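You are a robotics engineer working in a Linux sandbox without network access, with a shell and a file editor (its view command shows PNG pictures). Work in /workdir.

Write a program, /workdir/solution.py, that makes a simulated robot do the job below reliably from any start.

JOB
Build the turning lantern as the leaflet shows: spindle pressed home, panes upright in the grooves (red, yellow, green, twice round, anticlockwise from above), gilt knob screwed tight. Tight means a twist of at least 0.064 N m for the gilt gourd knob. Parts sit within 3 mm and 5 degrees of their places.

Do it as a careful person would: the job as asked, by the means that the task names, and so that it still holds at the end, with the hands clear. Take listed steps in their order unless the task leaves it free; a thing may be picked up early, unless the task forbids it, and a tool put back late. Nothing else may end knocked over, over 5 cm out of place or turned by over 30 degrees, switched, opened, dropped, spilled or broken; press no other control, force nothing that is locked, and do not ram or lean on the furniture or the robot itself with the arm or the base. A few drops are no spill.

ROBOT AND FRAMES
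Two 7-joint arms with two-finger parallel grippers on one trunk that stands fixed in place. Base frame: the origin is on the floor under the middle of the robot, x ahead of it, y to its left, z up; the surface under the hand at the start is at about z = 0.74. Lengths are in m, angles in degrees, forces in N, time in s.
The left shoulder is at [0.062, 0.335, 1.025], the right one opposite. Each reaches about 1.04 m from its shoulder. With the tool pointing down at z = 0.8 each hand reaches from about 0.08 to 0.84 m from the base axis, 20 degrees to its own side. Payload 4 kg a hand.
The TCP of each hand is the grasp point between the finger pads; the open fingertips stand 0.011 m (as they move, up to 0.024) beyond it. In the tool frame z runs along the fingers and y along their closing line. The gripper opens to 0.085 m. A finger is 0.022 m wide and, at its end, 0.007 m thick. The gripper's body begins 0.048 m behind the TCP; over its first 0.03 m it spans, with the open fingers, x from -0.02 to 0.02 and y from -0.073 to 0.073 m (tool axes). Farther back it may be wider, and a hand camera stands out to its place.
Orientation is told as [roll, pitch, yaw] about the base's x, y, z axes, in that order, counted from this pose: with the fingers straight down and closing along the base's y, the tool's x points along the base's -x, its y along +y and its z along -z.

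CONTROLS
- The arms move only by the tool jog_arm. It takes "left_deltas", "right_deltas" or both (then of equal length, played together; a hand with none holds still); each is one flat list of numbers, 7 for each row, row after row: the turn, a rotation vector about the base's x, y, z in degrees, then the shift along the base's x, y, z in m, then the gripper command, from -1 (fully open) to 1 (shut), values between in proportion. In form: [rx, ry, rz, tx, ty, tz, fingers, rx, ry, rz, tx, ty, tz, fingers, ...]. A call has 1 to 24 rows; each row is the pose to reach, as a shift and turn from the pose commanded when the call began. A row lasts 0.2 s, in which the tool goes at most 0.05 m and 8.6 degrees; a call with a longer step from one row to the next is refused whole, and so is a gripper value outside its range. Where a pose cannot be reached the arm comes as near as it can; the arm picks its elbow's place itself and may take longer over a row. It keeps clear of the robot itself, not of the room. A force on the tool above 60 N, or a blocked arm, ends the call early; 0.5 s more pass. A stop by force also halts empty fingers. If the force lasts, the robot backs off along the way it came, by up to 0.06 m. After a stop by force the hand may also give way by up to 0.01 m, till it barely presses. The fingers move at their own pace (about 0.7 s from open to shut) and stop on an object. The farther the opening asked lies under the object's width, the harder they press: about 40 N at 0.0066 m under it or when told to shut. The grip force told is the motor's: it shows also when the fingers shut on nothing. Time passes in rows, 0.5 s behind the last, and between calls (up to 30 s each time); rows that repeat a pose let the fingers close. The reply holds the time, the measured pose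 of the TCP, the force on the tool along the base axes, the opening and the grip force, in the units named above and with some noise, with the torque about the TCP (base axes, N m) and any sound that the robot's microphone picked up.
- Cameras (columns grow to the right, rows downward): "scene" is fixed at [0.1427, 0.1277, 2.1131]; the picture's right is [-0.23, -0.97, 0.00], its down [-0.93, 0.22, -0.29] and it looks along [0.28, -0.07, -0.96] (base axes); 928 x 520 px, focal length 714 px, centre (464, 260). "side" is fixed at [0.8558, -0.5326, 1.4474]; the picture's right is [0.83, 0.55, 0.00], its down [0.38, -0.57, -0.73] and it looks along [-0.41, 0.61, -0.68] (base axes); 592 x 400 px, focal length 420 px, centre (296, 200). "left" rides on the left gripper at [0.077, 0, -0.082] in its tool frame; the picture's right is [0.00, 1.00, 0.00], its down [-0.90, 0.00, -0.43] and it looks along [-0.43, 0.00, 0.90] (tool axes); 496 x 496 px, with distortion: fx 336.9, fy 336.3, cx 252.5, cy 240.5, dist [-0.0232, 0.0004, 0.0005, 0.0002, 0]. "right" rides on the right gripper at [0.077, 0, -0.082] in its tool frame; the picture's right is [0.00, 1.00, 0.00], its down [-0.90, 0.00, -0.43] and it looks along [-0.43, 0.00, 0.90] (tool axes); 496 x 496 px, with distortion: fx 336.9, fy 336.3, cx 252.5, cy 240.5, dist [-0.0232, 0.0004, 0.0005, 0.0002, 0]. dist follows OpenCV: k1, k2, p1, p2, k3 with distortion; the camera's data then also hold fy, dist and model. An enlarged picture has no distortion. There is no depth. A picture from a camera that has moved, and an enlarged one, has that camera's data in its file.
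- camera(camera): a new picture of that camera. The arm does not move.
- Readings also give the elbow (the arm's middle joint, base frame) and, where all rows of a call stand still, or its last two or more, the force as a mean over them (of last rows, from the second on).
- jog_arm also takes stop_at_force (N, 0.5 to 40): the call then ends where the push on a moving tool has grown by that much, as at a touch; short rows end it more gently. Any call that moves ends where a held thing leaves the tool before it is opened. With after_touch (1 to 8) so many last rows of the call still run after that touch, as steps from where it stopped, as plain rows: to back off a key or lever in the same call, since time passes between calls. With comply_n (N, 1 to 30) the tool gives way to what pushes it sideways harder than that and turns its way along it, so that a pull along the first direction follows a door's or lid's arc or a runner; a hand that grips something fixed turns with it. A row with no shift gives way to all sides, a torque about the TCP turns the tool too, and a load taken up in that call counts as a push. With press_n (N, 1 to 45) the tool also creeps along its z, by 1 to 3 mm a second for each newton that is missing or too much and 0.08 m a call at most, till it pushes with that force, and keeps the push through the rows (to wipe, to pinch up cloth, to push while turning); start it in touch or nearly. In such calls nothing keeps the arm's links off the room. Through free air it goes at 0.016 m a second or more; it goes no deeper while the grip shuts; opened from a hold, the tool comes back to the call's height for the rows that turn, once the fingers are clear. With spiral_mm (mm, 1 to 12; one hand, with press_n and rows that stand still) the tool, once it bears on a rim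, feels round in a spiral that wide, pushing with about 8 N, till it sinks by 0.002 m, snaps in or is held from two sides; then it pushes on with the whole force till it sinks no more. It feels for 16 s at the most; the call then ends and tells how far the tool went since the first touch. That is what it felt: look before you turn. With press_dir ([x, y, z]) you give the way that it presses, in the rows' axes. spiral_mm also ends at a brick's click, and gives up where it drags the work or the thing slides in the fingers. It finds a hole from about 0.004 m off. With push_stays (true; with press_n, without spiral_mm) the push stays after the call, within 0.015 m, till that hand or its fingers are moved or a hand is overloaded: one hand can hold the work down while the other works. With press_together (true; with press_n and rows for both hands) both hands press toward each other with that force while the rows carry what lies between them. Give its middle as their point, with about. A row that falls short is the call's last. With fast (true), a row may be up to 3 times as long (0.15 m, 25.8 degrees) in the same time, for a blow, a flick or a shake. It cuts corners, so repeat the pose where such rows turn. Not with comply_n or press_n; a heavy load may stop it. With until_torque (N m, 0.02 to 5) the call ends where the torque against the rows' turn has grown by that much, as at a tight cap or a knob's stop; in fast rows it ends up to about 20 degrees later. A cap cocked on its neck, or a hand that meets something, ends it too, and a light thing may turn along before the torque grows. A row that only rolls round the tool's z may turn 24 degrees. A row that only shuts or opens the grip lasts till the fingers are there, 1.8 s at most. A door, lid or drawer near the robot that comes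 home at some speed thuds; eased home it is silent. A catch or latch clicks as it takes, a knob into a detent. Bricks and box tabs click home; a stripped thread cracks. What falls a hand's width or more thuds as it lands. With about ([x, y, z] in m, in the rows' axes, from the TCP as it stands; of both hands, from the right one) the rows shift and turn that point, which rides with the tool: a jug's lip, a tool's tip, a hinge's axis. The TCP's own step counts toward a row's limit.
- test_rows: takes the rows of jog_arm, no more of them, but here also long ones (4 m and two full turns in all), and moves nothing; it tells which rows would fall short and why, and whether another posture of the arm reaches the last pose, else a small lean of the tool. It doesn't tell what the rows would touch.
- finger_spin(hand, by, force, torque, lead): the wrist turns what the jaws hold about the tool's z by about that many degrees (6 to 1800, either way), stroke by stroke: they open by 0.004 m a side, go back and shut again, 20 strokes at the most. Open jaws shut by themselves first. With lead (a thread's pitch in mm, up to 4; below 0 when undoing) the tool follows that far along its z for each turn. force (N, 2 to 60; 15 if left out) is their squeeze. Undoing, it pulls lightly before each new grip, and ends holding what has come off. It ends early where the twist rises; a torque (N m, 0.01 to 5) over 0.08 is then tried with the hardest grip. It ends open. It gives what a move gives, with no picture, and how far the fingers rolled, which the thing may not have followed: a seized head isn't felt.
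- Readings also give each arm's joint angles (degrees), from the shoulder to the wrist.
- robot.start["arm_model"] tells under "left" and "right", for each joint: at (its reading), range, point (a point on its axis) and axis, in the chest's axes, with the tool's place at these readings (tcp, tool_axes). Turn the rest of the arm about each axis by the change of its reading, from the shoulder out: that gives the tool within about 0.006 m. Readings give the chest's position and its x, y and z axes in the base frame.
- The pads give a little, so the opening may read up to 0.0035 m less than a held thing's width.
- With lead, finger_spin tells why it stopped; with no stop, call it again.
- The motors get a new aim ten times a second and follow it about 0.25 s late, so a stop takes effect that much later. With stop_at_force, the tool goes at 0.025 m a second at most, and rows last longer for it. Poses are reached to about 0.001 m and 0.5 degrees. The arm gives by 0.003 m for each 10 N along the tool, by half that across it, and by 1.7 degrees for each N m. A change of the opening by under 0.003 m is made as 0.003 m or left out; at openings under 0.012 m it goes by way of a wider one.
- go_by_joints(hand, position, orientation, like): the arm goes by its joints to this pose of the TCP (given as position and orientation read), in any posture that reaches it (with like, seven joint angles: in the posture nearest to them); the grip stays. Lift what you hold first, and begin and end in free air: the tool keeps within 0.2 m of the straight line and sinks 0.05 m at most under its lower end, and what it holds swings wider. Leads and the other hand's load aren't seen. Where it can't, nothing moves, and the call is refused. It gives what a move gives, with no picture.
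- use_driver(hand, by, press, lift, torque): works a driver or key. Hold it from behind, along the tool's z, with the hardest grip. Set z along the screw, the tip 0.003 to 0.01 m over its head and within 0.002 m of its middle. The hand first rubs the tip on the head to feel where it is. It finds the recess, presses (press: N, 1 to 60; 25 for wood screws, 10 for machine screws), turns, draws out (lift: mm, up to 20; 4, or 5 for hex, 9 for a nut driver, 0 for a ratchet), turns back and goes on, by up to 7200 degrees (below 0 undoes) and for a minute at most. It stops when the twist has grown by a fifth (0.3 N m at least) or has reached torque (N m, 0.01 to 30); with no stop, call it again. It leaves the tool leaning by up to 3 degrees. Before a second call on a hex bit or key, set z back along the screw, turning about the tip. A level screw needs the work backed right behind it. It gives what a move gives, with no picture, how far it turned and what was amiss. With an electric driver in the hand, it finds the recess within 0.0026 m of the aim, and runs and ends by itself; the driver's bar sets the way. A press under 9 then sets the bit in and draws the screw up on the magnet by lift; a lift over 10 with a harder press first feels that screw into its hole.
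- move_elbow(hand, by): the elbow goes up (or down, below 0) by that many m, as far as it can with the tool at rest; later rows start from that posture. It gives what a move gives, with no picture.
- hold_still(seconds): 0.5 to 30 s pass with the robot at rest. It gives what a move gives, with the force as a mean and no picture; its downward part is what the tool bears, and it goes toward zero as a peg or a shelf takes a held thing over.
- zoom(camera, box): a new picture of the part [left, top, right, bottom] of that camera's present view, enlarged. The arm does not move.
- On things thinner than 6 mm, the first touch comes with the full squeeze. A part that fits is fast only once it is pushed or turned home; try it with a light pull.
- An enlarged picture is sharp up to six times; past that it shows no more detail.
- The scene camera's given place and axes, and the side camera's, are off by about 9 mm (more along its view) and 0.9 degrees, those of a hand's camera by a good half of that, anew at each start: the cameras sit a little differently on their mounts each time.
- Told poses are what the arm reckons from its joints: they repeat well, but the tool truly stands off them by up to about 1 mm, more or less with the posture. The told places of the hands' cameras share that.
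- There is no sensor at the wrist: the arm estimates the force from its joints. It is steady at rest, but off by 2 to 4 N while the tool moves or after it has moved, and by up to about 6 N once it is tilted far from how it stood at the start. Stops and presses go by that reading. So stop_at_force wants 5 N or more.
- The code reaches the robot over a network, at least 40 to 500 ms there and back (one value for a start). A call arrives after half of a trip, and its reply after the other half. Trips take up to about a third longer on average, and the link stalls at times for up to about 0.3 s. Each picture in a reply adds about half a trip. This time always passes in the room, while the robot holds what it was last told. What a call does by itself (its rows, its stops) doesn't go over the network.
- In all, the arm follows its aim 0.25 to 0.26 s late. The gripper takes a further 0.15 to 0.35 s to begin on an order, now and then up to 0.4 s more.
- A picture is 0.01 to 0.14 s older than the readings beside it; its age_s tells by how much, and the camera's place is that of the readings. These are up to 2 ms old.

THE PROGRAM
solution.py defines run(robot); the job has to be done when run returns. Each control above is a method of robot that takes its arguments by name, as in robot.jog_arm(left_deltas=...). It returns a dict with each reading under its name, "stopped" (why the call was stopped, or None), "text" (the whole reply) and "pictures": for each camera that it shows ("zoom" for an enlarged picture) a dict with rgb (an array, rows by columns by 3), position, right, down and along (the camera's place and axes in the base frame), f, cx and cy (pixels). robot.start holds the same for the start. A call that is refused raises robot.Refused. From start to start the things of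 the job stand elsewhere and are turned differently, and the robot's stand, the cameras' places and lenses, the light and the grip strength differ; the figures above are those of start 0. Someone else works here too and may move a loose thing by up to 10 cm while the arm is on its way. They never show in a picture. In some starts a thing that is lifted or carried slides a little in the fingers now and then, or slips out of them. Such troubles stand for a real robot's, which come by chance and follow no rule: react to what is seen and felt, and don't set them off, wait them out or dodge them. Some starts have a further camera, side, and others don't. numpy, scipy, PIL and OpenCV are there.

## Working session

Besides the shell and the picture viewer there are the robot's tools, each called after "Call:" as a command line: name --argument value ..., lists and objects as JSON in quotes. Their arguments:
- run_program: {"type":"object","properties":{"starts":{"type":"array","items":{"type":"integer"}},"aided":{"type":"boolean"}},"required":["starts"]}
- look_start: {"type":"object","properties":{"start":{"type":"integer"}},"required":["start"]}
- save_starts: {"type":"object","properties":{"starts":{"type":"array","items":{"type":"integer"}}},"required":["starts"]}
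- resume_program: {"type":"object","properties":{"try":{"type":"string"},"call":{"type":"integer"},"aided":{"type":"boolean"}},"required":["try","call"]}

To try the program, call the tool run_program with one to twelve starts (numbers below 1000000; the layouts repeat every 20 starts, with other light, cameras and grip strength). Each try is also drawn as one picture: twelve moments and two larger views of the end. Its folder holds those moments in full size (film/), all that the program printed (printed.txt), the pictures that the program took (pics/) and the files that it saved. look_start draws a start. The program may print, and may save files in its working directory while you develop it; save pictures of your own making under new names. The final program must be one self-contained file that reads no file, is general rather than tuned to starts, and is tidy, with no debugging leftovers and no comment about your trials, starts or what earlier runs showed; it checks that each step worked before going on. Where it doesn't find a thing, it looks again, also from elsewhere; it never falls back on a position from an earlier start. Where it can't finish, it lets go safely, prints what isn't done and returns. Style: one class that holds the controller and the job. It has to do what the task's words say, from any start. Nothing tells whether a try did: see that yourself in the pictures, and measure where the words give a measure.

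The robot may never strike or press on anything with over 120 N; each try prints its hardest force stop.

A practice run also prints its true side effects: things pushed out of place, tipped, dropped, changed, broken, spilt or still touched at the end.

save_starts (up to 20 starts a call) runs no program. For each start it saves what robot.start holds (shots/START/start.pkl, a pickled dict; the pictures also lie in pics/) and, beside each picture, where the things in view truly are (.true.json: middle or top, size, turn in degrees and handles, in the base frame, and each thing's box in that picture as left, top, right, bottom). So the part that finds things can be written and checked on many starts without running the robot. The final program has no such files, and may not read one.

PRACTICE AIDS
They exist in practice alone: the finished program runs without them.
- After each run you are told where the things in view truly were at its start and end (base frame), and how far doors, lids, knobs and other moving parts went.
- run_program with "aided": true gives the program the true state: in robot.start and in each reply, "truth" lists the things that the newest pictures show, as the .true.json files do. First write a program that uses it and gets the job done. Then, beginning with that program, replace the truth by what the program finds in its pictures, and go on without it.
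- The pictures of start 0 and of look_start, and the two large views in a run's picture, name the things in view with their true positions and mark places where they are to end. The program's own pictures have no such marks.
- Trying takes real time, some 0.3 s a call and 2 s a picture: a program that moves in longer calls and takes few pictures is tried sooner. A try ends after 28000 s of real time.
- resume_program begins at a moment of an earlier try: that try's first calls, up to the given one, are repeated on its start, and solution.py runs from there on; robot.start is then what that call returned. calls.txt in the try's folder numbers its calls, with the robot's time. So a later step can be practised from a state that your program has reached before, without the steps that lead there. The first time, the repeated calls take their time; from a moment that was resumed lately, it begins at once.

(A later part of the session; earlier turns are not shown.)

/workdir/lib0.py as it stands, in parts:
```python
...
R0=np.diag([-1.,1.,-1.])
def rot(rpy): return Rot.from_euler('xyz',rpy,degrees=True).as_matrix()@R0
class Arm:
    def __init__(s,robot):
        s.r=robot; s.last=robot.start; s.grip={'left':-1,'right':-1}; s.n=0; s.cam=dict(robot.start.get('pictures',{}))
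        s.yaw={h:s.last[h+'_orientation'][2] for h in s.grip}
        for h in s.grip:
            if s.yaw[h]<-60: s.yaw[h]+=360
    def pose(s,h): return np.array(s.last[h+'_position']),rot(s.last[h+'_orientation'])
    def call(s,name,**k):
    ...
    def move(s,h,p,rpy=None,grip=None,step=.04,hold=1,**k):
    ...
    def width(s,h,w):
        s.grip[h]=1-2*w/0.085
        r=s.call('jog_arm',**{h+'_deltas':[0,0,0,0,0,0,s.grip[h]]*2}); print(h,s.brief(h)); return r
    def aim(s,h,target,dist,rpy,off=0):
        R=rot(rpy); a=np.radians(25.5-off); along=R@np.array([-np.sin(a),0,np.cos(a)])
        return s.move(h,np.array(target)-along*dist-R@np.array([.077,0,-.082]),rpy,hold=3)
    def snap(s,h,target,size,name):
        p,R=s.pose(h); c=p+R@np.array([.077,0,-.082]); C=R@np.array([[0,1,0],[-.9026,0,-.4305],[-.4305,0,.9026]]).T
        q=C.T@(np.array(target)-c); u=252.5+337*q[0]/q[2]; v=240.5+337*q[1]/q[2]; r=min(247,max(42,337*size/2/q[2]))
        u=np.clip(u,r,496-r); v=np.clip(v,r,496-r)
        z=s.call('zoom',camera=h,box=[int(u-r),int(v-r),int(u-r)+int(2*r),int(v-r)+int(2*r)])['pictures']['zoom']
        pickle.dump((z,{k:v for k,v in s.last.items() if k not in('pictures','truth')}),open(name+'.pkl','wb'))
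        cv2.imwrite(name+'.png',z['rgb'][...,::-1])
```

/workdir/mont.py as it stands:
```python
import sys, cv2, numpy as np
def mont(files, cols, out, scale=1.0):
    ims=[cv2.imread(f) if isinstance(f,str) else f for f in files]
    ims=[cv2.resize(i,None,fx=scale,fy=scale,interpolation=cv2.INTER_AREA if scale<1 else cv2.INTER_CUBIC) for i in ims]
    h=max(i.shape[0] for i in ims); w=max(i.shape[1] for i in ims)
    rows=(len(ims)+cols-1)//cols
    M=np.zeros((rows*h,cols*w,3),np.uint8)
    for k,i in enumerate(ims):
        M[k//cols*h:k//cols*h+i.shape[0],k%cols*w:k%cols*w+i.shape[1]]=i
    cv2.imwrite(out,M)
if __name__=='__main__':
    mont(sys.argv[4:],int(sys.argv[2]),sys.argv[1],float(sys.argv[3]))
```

View /workdir/v/a.png

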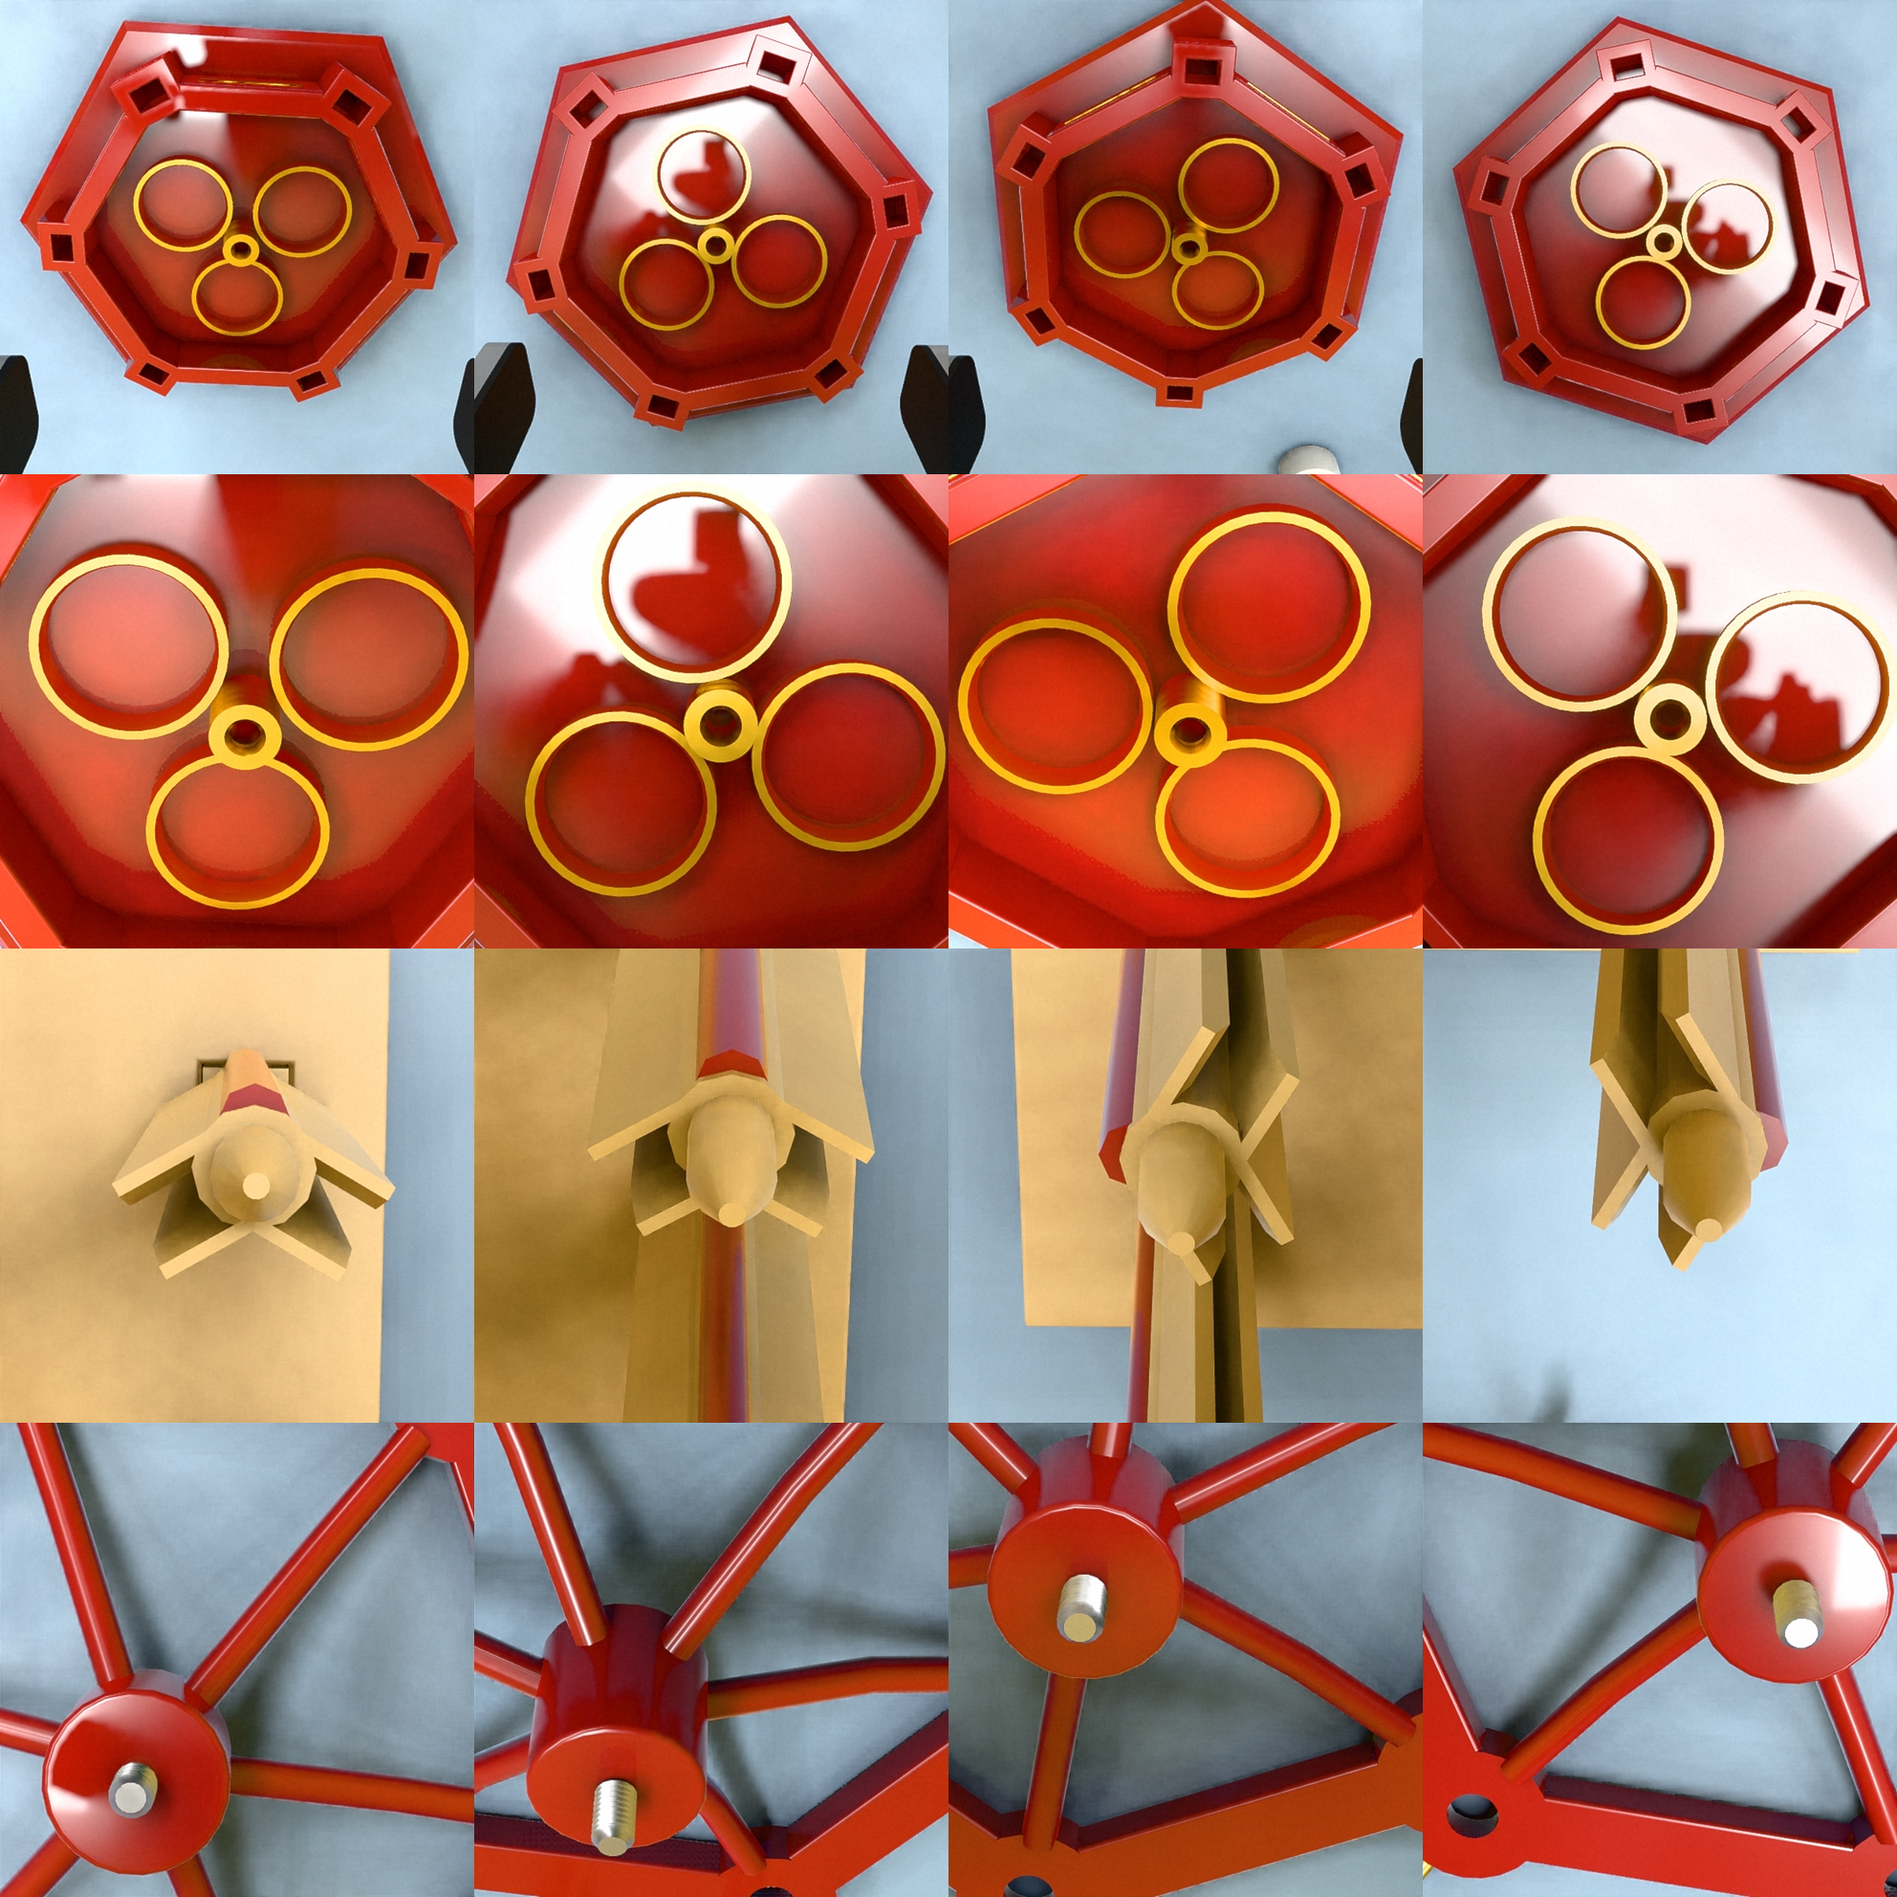

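```bash
cd /workdir; cat > vt.py <<'E'
import numpy as np, cv2, pickle
from scipy.spatial.transform import Rotation as Rot
from scipy.optimize import least_squares
from scipy.ndimage import map_coordinates, gaussian_filter1d
from lib0 import rot
np.set_printoptions(suppress=True,linewidth=200,precision=4)
CN=np.array([[0,1,0],[-.9026,0,-.4305],[-.4305,0,.9026]]).T
u,_,vt_=np.linalg.svd(CN); CN=u@vt_
class V:
    def __init__(s,f,h='left',mode='cam'):
        c,r=pickle.load(open(f,'rb')); s.c=c; s.r=r; s.rgb=c['rgb']; s.f=c['f']; s.c0=np.array([c['cx'],c['cy']])
        s.tp=np.array(r[h+'_position']); s.tR=rot(r[h+'_orientation'])
        R=np.array([c['right'],c['down'],c['along']]).T; u,_,vt=np.linalg.svd(R); R=u@vt
        s.p0=np.array(c['position']); s.R0=R
        if mode in('tcp','tcpp'): s.p0=s.tp+s.tR@np.array([.077,0,-.082])
        if mode in ('tcp','tcpr'): s.R0=s.tR@CN
        s.mount(np.zeros(6))
    def mount(s,m):
        s.p=s.p0+s.R0@m[:3]; s.R=s.R0@Rot.from_rotvec(m[3:6]).as_matrix(); return s
    def proj(s,X):
        q=(np.asarray(X)-s.p)@s.R; return s.c0+s.f*q[...,:2]/q[...,2:]
    def ray(s,uv):
        uv=np.asarray(uv,float); d=np.concatenate([(uv-s.c0)/s.f,np.ones(uv.shape[:-1]+(1,))],-1)@s.R.T
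        return d/np.linalg.norm(d,axis=-1,keepdims=True)
    def onz(s,uv,z):
        d=s.ray(uv); return s.p+d*((z-s.p[2])/d[...,2:])
    def rect(s,c,z,size,n=500,yaw=0):
        g=(np.arange(n)-(n-1)/2)*size/n; a,b=np.meshgrid(g,-g); cs,sn=np.cos(np.radians(yaw)),np.sin(np.radians(yaw))
        X=np.stack([c[0]+a*cs-b*sn,c[1]+a*sn+b*cs,np.full_like(a,z)],-1); uv=s.proj(X).astype(np.float32)
        return cv2.remap(s.rgb,uv[...,0],uv[...,1],cv2.INTER_CUBIC)
def tri(rays):
    A=sum(np.eye(3)-np.outer(d,d) for p,d in rays); b=sum((np.eye(3)-np.outer(d,d))@p for p,d in rays)
    X=np.linalg.solve(A,b); return X,[np.linalg.norm(np.cross(X-p,d)) for p,d in rays]
def edges(img,uv,n,reach,sign):
    t=np.arange(-reach,reach+.01,.5); P=uv[:,None]+n[:,None]*t[None,:,None]
    pr=map_coordinates(img,[P[...,1],P[...,0]],order=1,mode='nearest')
    g=gaussian_filter1d(pr,1.6,axis=1,order=1)*sign[:,None]; k=np.clip(g.argmax(1),1,len(t)-2); i=np.arange(len(k))
    a,b,c=g[i,k-1],g[i,k],g[i,k+1]; d=np.clip(.5*(a-c)/np.minimum(a-2*b+c,-1e-9),-1,1)
    return uv+n*(t[k]+.5*d)[:,None],b
def circ(c,r,n=48):
    a=np.arange(n)*2*np.pi/n; e=np.stack([np.cos(a),np.sin(a),0*a],1); return np.array(c)+r*e,np.stack([-e[:,1],e[:,0],0*a],1)
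E
cat > cal1.py <<'E'
from vt import *
import sys
mode=sys.argv[1]
vs=[V(f'runs/003_start0/ring{k}.pkl',mode=mode) for k in range(7)]
def gold(v):
    a=v.rgb.astype(np.float32); return a[...,1]-a[...,2]*.8
# find ring centres roughly
for v in vs:
    g=gold(v); m=(g>75).astype(np.uint8); v.g=g
def model(q):
    x,y,yaw,D,ri,ro,z,bi,bo,bz=q; P=[];T=[];S=[]
    for k in range(3):
        a=yaw+k*2*np.pi/3; c=[x+D*np.cos(a),y+D*np.sin(a),z]
        for r,s in((ri,1),(ro,-1)):
            p,t=circ(c,r); P.append(p);T.append(t);S+=[s]*len(p)
    for r,s in((bi,1),(bo,-1)):
        p,t=circ([x,y,bz],r,24); P.append(p);T.append(t);S+=[s]*len(p)
    return np.vstack(P),np.vstack(T),np.array(S)
q=np.array([.482,.007,np.radians(-3),.029,.019,.021,.756,.004,.0075,.764]); 
obs=[]
for v in vs:
    P,T,S=model(q); uv=v.proj(P); best=None
    gs=cv2.GaussianBlur(v.g,(0,0),2)
    mid=v.proj(np.vstack([circ([q[0]+q[3]*np.cos(q[2]+k*2.0944),q[1]+q[3]*np.sin(q[2]+k*2.0944),q[6]],.02)[0] for k in range(3)]))
    for du in range(-50,51,2):
        for dv in range(-50,51,2):
            s=map_coordinates(gs,[mid[:,1]+dv,mid[:,0]+du],order=0).sum()
            if best is None or s>best[0]: best=(s,du,dv)
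    v.off=np.array(best[1:],float)
x=np.r_[q,np.zeros(6)]
for it,reach in enumerate((14,10,6,4,3,3)):
    obs=[]; P,T,S=model(x[:10])
    for v in vs:
        v.mount(x[10:]); uv=v.proj(P); n=v.proj(P+1e-4*np.cross(T,[0,0,1]))-uv; t=v.proj(P+1e-4*T)-uv; t/=np.linalg.norm(t,axis=1)[:,None]
        nn=np.stack([-t[:,1],t[:,0]],1); nn*=np.sign((nn*n).sum(1))[:,None]
        e,w=edges(v.g,uv+(v.off if it==0 else 0),nn,reach,S); obs.append((e,nn,w>3))
    def res(x,split=False):
        P,_,_=model(x[:10]); r=[((v.mount(x[10:]).proj(P)-e)*nn).sum(1)[ok] for v,(e,nn,ok) in zip(vs,obs)]
        return r if split else np.concatenate(r)
    x=least_squares(res,x,loss='cauchy',f_scale=max(1,reach/4),x_scale='jac').x
print(mode,'x,y',x[:2],'yaw',np.degrees(x[2]),'D ri ro z bi bo bz',x[3:10]*1000,'mount',x[10:13]*1000,np.degrees(x[13:]),'med',[round(np.median(abs(r)),2) for r in res(x,True)])
for v,(e,nn,ok) in zip(vs,obs):
    v.mount(x[10:]); f=lambda d:((v.proj(model(x[:10]+np.r_[d[0],d[1],d[3],0,0,0,d[2],0,0,d[2]])[0])-e)*nn).sum(1)[ok]
    r=least_squares(f,np.zeros(4),loss='cauchy',x_scale='jac'); print('  ',r.x[:3]*1000,round(np.degrees(r.x[3]),3),np.median(abs(r.fun)).round(2))
np.save(f'm0_{mode}.npy',x)
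E
for m in cam tcp tcpp tcpr; do python3 cal1.py $m; done
```

```text
cam x,y [0.4827 0.0067] yaw -3.493344422658517 D ri ro z bi bo bz [ 30.0138  19.371   21.565  761.434    4.3989   7.887  770.4231] mount [-0.7834 -1.6107 10.0962] [-0.336  -0.0986  0.1177] med [np.float64(0.29), np.float64(0.22), np.float64(0.32), np.float64(0.14), np.float64(0.35), np.float64(0.19), np.float64(0.25)]
   [ 0.0131 -0.0569 -0.1968] -0.005 0.1
   [ 0.074   0.0933 -0.3696] 0.013 0.12
   [ 0.0843  0.0826 -0.0502] -0.025 0.12
   [-0.0247 -0.0206 -0.0917] -0.003 0.1
   [ 0.0305 -0.0574  0.2904] -0.017 0.13
   [ 0.0608 -0.0011  0.0912] 0.003 0.12
   [0.0119 0.2261 0.3292] 0.009 0.13
tcp x,y [0.4824 0.0069] yaw -2.5052860866811852 D ri ro z bi bo bz [ 30.1601  19.4683  21.672  759.8932   4.4313   7.9298 768.9447] mount [-1.7766 -2.0846 10.2933] [-0.3407  0.0965 -0.7139] med [np.float64(0.19), np.float64(0.27), np.float64(0.34), np.float64(0.35), np.float64(0.36), np.float64(0.28), np.float64(0.58)]
   [-0.0106  0.027  -0.0823] -0.01 0.1
   [-0.0032  0.0933 -0.0614] -0.001 0.12
   [ 0.1046  0.0724 -0.1613] 0.037 0.13
   [-0.0759 -0.0824  0.0553] -0.019 0.12
   [ 0.0536  0.1037 -0.0176] -0.049 0.15
   [ 0.0995 -0.0113  0.1107] 0.011 0.12
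   [-0.1485 -0.0211  0.251 ] -0.033 0.13
tcpp x,y [0.4821 0.0066] yaw -2.521394794790636 D ri ro z bi bo bz [ 29.9477  19.3268  21.5205 760.3488   4.3955   7.876  769.383 ] mount [-1.787  -1.4953 11.5136] [-0.2347  0.1366 -0.8083] med [np.float64(0.24), np.float64(1.01), np.float64(0.42), np.float64(0.54), np.float64(0.59), np.float64(0.23), np.float64(0.2)]
   [ 0.0863 -0.0741 -0.2378] 0.008 0.12
   [-0.074   0.352  -0.3666] -0.007 0.09
   [ 0.1235  0.1172 -0.3585] -0.02 0.13
   [-0.0963 -0.1419  0.3579] -0.034 0.12
   [0.0695 0.2042 0.1477] -0.018 0.13
   [ 0.0731 -0.0067 -0.0077] -0.024 0.12
   [-0.0169  0.0993  0.3413] 0.016 0.13
tcpr x,y [0.483 0.007] yaw -3.46234105853576 D ri ro z bi bo bz [ 30.1946  19.4851  21.6973 761.0655   4.4188   7.9362 770.0829] mount [-0.6366 -1.9668  9.0764] [-0.393  -0.1615  0.1995] med [np.float64(0.5), np.float64(0.5), np.float64(0.39), np.float64(0.17), np.float64(0.44), np.float64(0.26), np.float64(0.36)]
   [-0.0799  0.1071 -0.103 ] -0.03 0.11
   [ 0.1411 -0.0779 -0.1197] 0.015 0.14
   [0.0269 0.0864 0.0853] 0.024 0.12
   [ 0.0005  0.0495 -0.3874] 0.011 0.13
   [-0.0175 -0.1506  0.0506] -0.054 0.11
   [ 0.074  -0.0339  0.1398] 0.033 0.11
   [-0.1045  0.1189  0.1657] -0.047 0.12
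```

```bash
cd /workdir; cat >> vt.py <<'E'
def grid(im,size,step,sc=1):
    im=cv2.resize(im,None,fx=sc,fy=sc,interpolation=cv2.INTER_CUBIC)[...,::-1].copy(); n=im.shape[0]; o=im.copy()
    for k in range(-int(size/2/step),int(size/2/step)+1):
        p=int(round((n-1)/2+k*step/size*n)); col=(0,255,0) if k%5==0 else (255,255,255)
        cv2.line(o,(p,0),(p,n),col,1); cv2.line(o,(0,p),(n,p),col,1)
    return cv2.addWeighted(im,.72,o,.28,0)
E
python3 - <<'E'
from vt import *
from mont import mont
x=np.load('m0_cam.npy'); m=x[10:]
ims=[]
for k in (0,3):
    v=V(f'runs/003_start0/base{k}.pkl').mount(m); ims.append(grid(v.rect(x[:2],.777,.21,840,np.degrees(x[2])),.21,.01))
mont(ims,2,'v/a.png')
vs=[V(f'runs/003_start0/post{k}.pkl').mount(m) for k in range(5)]
s=1984/1932
pts=[(261,1208-966),(744-483,1237-966),(1204-966,1266-966),(1740-1449,1253-966)]
print(tri([(v.p,v.ray(np.array(p)*s)) for v,p in zip(vs,pts)]))
pts=[(115,1212-966),(598-483,1168-966),(1226-966,1044-966)]
print(tri([(v.p,v.ray(np.array(p)*s)) for v,p in zip(vs,pts)]))
hs=[V(f'runs/003_start0/hub{k}.pkl').mount(m) for k in range(4)]
pts=[(133,1830-1449),(623-483,1880-1449),(1100-966,1657-1449),(1834-1449,1662-1449)]
print(tri([(v.p,v.ray(np.array(p)*s)) for v,p in zip(hs,pts)]))
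pts=[(138,1816-1449),(628-483,1823-1449),(1105-966,1621-1449),(1826-1449,1626-1449)]
print(tri([(v.p,v.ray(np.array(p)*s)) for v,p in zip(hs,pts)]))
E
```

```text
(array([0.5837, 0.2441, 0.8917]), [np.float64(0.0003287373168853585), np.float64(0.0001732595793809117), np.float64(0.00044381069928155556), np.float64(0.00040735093210567423)])
(array([0.5929, 0.2508, 0.8472]), [np.float64(0.004424058566387026), np.float64(0.008212636716167902), np.float64(0.010177087739688527)])
(array([0.3906, 0.3288, 0.7944]), [np.float64(0.0002964979292408162), np.float64(0.0001454771624818183), np.float64(0.00018399271858042374), np.float64(5.047250562791506e-05)])
(array([0.3907, 0.3289, 0.784 ]), [np.float64(0.00017239868240506004), np.float64(0.0001884326449101506), np.float64(0.0003292703908561354), np.float64(0.00012440278673464178)])
```

View /workdir/v/a.png

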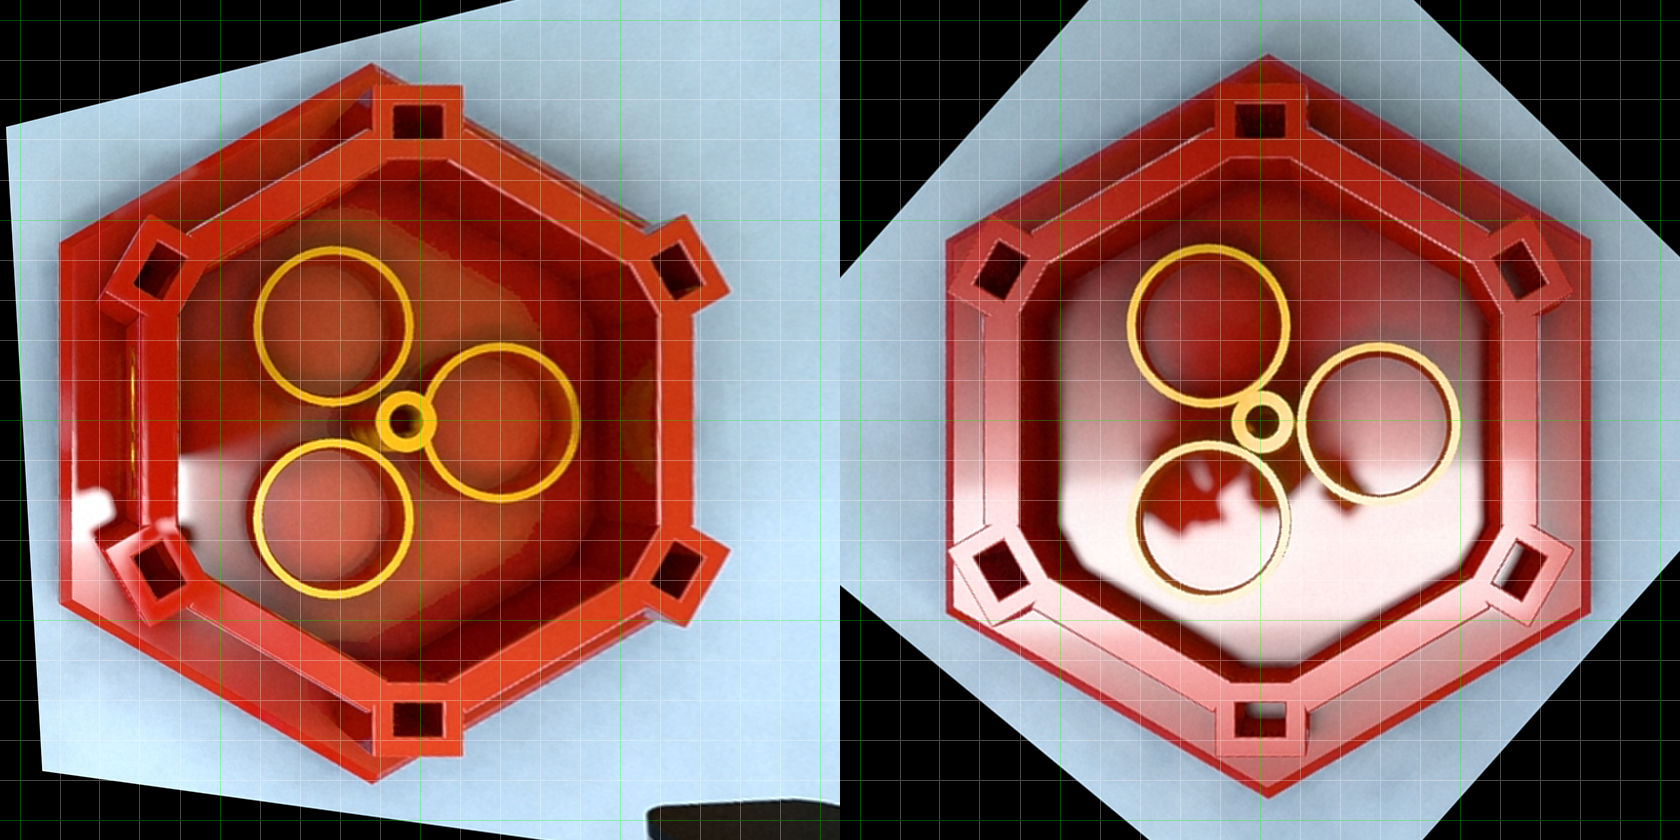

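```bash
cd /workdir; cat lib0.py > solution.py; cat >> solution.py <<'E'
def run(robot):
    a=Arm(robot); B=[0.482,0.007,0.76]; t=time.time()
    a.move('left',[0.45,0.35,1.06],[0,0,20])
    k=0
    for rpy,d,o in (([0,0,45],.3,(0,.08)),([0,0,45],.3,(0,-.08)),([0,-15,135],.22,(0,0)),([0,30,135],.22,(0,0)),([0,0,225],.3,(.08,0)),([0,0,225],.3,(-.08,0)),([25,0,180],.22,(0,0)),([-25,0,180],.22,(0,0))):
        a.aim('right',np.array(B)+[o[0],o[1],0],d,rpy); a.snap('right',B,.13,f'ring{k}'); k+=1
    a.move('right',[0.45,-.1,1.0],[0,0,90])
    for nm,P,sz in (('knob',[0.335,-0.058,0.76],.07),('tea',[.292,-.008,.76],.06),('wheel',[.397,-.214,.775],.11),('pane',[.52,-.246,.82],.14)):
        for k,(rpy,d) in enumerate((([0,0,90],.2),([0,-30,130],.22),([0,20,180],.2))):
            a.aim('right',P,d,rpy); a.snap('right',P,sz,f'{nm}{k}')
    a.move('right',[0.45,-.25,1.05],[0,0,90])
    P=[.6135,.388,.80]
    for k,(rpy,d) in enumerate((([0,-25,0],.25),([0,-25,270],.25),([0,-25,180],.25))):
        a.move('left',[0.55,.42,1.0],rpy); a.aim('left',P,d,rpy); a.snap('left',P,.12,f'spin{k}')
    a.move('left',[0.55,.3,1.0],[0,0,180])
    for i in range(4): a.move('left',[0.5837,.2445,.93],[0,0,180],grip=.15)
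    a.snap('left',[.5837,.2445,.885],.06,'pre')
    for i in range(3): a.move('left',[0.5837,.2445,.872],[0,0,180])
    a.width('left',0); a.snap('left',[.5837,.2445,.82],.16,'grip')
    a.move('left',[0.5837,.2445,1.06],[0,0,180],step=.02)
    a.move('left',[0.5,.1,1.12],[0,0,180])
    a.snap('left',[.5,.1,1.0],.05,'held0');a.snap('left',[.5,.1,1.06],.2,'held1')
    a.move('right',[0.5,-.2,1.02],[65,0,0])
    a.move('right',[0.5,-.15,1.02],[90,0,0])
    for k,yaw in enumerate((180,90,0)):
        a.move('left',[0.5,.1,1.12],[0,0,yaw]); a.snap('right',[.5,.1,1.06],.17,f'pside{k}'); a.snap('right',[.5,.1,1.005],.05,f'pfoot{k}');a.snap('right',[.5,.1,1.115],.07,f'ptop{k}')
E
```

```text
(no output)
```

Call:
run_program --starts '[0]'

```text
start 0: the program ran to its end; ended at 134 s after 82 calls; force stops 0; side effects: lantern post2 is still touched; picture: runs/004_start0/film.png
truly, at the start (base frame, m): lantern base middle [0.482, 0.007, 0.758], turned -93.0 degrees; battery tea light middle [0.292, -0.008, 0.757], turned -157.0 degrees; battery tea light middle [0.408, 0.17, 0.757], turned 96.0 degrees; battery tea light middle [0.311, 0.118, 0.757], turned 123.0 degrees; paper carp wheel middle [0.397, -0.214, 0.768], turned 144.0 degrees; grooved lantern post middle [0.584, 0.356, 0.818], turned -90.0 degrees; grooved lantern post middle [0.583, 0.301, 0.818], turned -90.0 degrees; grooved lantern post middle [0.583, 0.246, 0.818], turned -90.0 degrees; grooved lantern post middle [0.644, 0.356, 0.818], turned -90.0 degrees; grooved lantern post middle [0.643, 0.301, 0.818], turned -90.0 degrees; grooved lantern post middle [0.643, 0.246, 0.818], turned -90.0 degrees; red lantern pane middle [0.52, -0.246, 0.798], turned -68.0 degrees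; yellow lantern pane middle [0.556, -0.335, 0.798], turned -68.0 degrees; green lantern pane middle [0.571, -0.225, 0.798], turned -68.0 degrees; red lantern pane middle [0.607, -0.314, 0.798], turned -68.0 degrees; yellow lantern pane middle [0.622, -0.205, 0.798], turned -68.0 degrees
truly, at the end (base frame, m): lantern base middle [0.482, 0.007, 0.758], turned -93.0 degrees; battery tea light middle [0.292, -0.008, 0.757], turned -157.0 degrees; battery tea light middle [0.408, 0.17, 0.757], turned 96.0 degrees; battery tea light middle [0.311, 0.118, 0.757], turned 123.0 degrees; paper carp wheel middle [0.397, -0.214, 0.768], turned 144.0 degrees; grooved lantern post middle [0.584, 0.355, 0.818], turned -90.0 degrees; grooved lantern post middle [0.584, 0.3, 0.818], turned -90.0 degrees; grooved lantern post middle [0.498, 0.101, 1.066], turned 90.0 degrees; grooved lantern post middle [0.644, 0.355, 0.818], turned -90.0 degrees; grooved lantern post middle [0.644, 0.3, 0.818], turned -90.0 degrees; grooved lantern post middle [0.644, 0.245, 0.818], turned -90.0 degrees; red lantern pane middle [0.52, -0.246, 0.798], turned -68.0 degrees; yellow lantern pane middle [0.556, -0.335, 0.798], turned -68.0 degrees; green lantern pane middle [0.571, -0.225, 0.798], turned -68.0 degrees; red lantern pane middle [0.607, -0.314, 0.798], turned -68.0 degrees; yellow lantern pane middle [0.622, -0.205, 0.798], turned -68.0 degrees
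 0.2997, 0.9993] o[0.2, 0.2, 179.8] F[0.2, -0.1, -0.6] T[0.09, 0.14, 0.09] w0.0851 g0.1 j[5.6, 26.6, 3.6, 80.4, -1.9, 72.9, -1.6] None
left 102.6 p[0.5839, 0.2448, 0.93] o[0.1, -0.1, 179.9] F[1.4, 0.9, -0.9] T[-0.06, 0.3, 0.0] w0.0367 g0.0 j[10.8, 35.4, 3.0, 78.7, -2.1, 66.0, -7.4] None
left 103.7 p[0.5839, 0.2447, 0.9302] o[-0.3, 0.1, 179.9] F[1.4, 0.9, -1.2] T[-0.06, 0.25, -0.02] w0.0367 g0.0 j[11.2, 35.3, 3.2, 78.7, -1.7, 66.0, -7.8] None
left 104.8 p[0.5843, 0.2441, 0.9301] o[0.2, 0.0, 179.9] F[1.4, 0.4, -1.0] T[-0.01, 0.29, 0.02] w0.0367 g0.1 j[10.8, 35.4, 3.0, 78.7, -2.1, 66.0, -7.5] None
left 105.9 p[0.5832, 0.2445, 0.9292] o[0.2, 0.0, 179.9] F[1.4, 0.6, -0.6] T[-0.01, 0.27, 0.03] w0.0367 g0.1 j[10.8, 35.3, 3.0, 79.0, -2.1, 65.8, -7.4] None
left 107.5 p[0.5839, 0.2443, 0.872] o[-0.4, -0.1, -179.6] F[1.2, 0.0, -1.3] T[0.05, 0.24, 0.04] w0.0367 g0.1 j[11.2, 39.3, 3.2, 83.3, -1.9, 57.7, -8.1] None
left 108.6 p[0.5839, 0.2445, 0.8724] o[0.1, -0.2, 179.9] F[1.5, 0.1, -1.1] T[0.07, 0.3, 0.04] w0.0367 g0.1 j[10.7, 39.2, 2.7, 83.2, -2.2, 57.7, -7.3] None
left 109.7 p[0.5829, 0.2446, 0.8724] o[0.2, 0.3, 179.9] F[1.8, 0.1, -2.3] T[0.12, 0.31, 0.01] w0.0367 g0.1 j[10.6, 38.8, 2.7, 84.1, -2.2, 56.8, -7.2] None
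left 111.4 p[0.583, 0.2449, 0.8724] o[0.0, 0.3, 179.9] F[1.6, 1.0, -1.8] T[0.21, 0.29, 0.01] w0.0148 g39.5 j[10.8, 38.8, 2.8, 84.1, -2.1, 56.8, -7.3] None
left 114.7 p[0.5843, 0.2444, 1.0597] o[0.1, -0.1, 180.0] F[1.2, -0.3, -2.1] T[-0.04, 0.25, -0.08] w0.0148 g39.4 j[10.6, 31.0, 3.1, 61.9, -1.7, 87.2, -7.9] None
left 116.6 p[0.4996, 0.1002, 1.1204] o[0.2, -0.1, 180.0] F[1.2, 0.4, -0.9] T[0.09, 0.33, -0.08] w0.0148 g39.3 j[27.6, 25.7, 0.6, 59.5, -0.4, 94.7, -27.1] None
right 121.1 p[0.4998, -0.2002, 1.0199] o[65.0, 0.1, 0.1] F[-2.0, -2.0, 0.7] T[0.1, -0.13, -0.21] w0.0851 g0.0 j[-5.8, 35.7, 20.0, 100.0, -65.2, 94.5, -128.0] None
right 122.8 p[0.5003, -0.1501, 1.0202] o[90.0, 0.3, -0.1] F[-0.7, -2.7, 0.4] T[0.0, 0.15, 0.05] w0.0851 g0.0 j[-11.7, 49.0, 7.3, 104.6, -77.5, 102.0, -114.8] None
left 123.9 p[0.5001, 0.0997, 1.1199] o[-0.3, 0.1, 180.0] F[1.0, -0.5, -1.2] T[0.05, 0.26, -0.05] w0.0148 g39.9 j[28.0, 25.9, 0.7, 59.3, 0.0, 94.9, -27.4] None
left 128.4 p[0.5006, 0.0998, 1.1202] o[0.1, -0.1, 90.0] F[0.6, -0.6, -0.5] T[0.15, 0.08, 0.02] w0.0148 g39.7 j[18.0, 27.2, -17.8, 58.7, 8.1, 95.3, 56.7] None
left 132.9 p[0.4993, 0.1004, 1.1198] o[0.0, 0.4, 0.1] F[1.3, -0.1, -0.9] T[0.22, 0.22, -0.06] w0.0148 g40.4 j[8.7, 30.0, -37.2, 58.3, 17.5, 96.9, 140.0] None
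```

```bash
cd /workdir; R=runs/004_start0; python3 mont.py v/a.png 4 0.9 $R/{pre,grip,held0,held1}.png $R/pside0.png $R/pfoot{0,1,2}.png $R/pside1.png $R/ptop{0,1,2}.png;  python3 mont.py v/b.png 5 0.75 $R/{knob,tea,wheel,pane,spin}0.png $R/{knob,tea,wheel,pane,spin}1.png $R/{knob,tea,wheel,pane,spin}2.png
```

```text
(no output)
```

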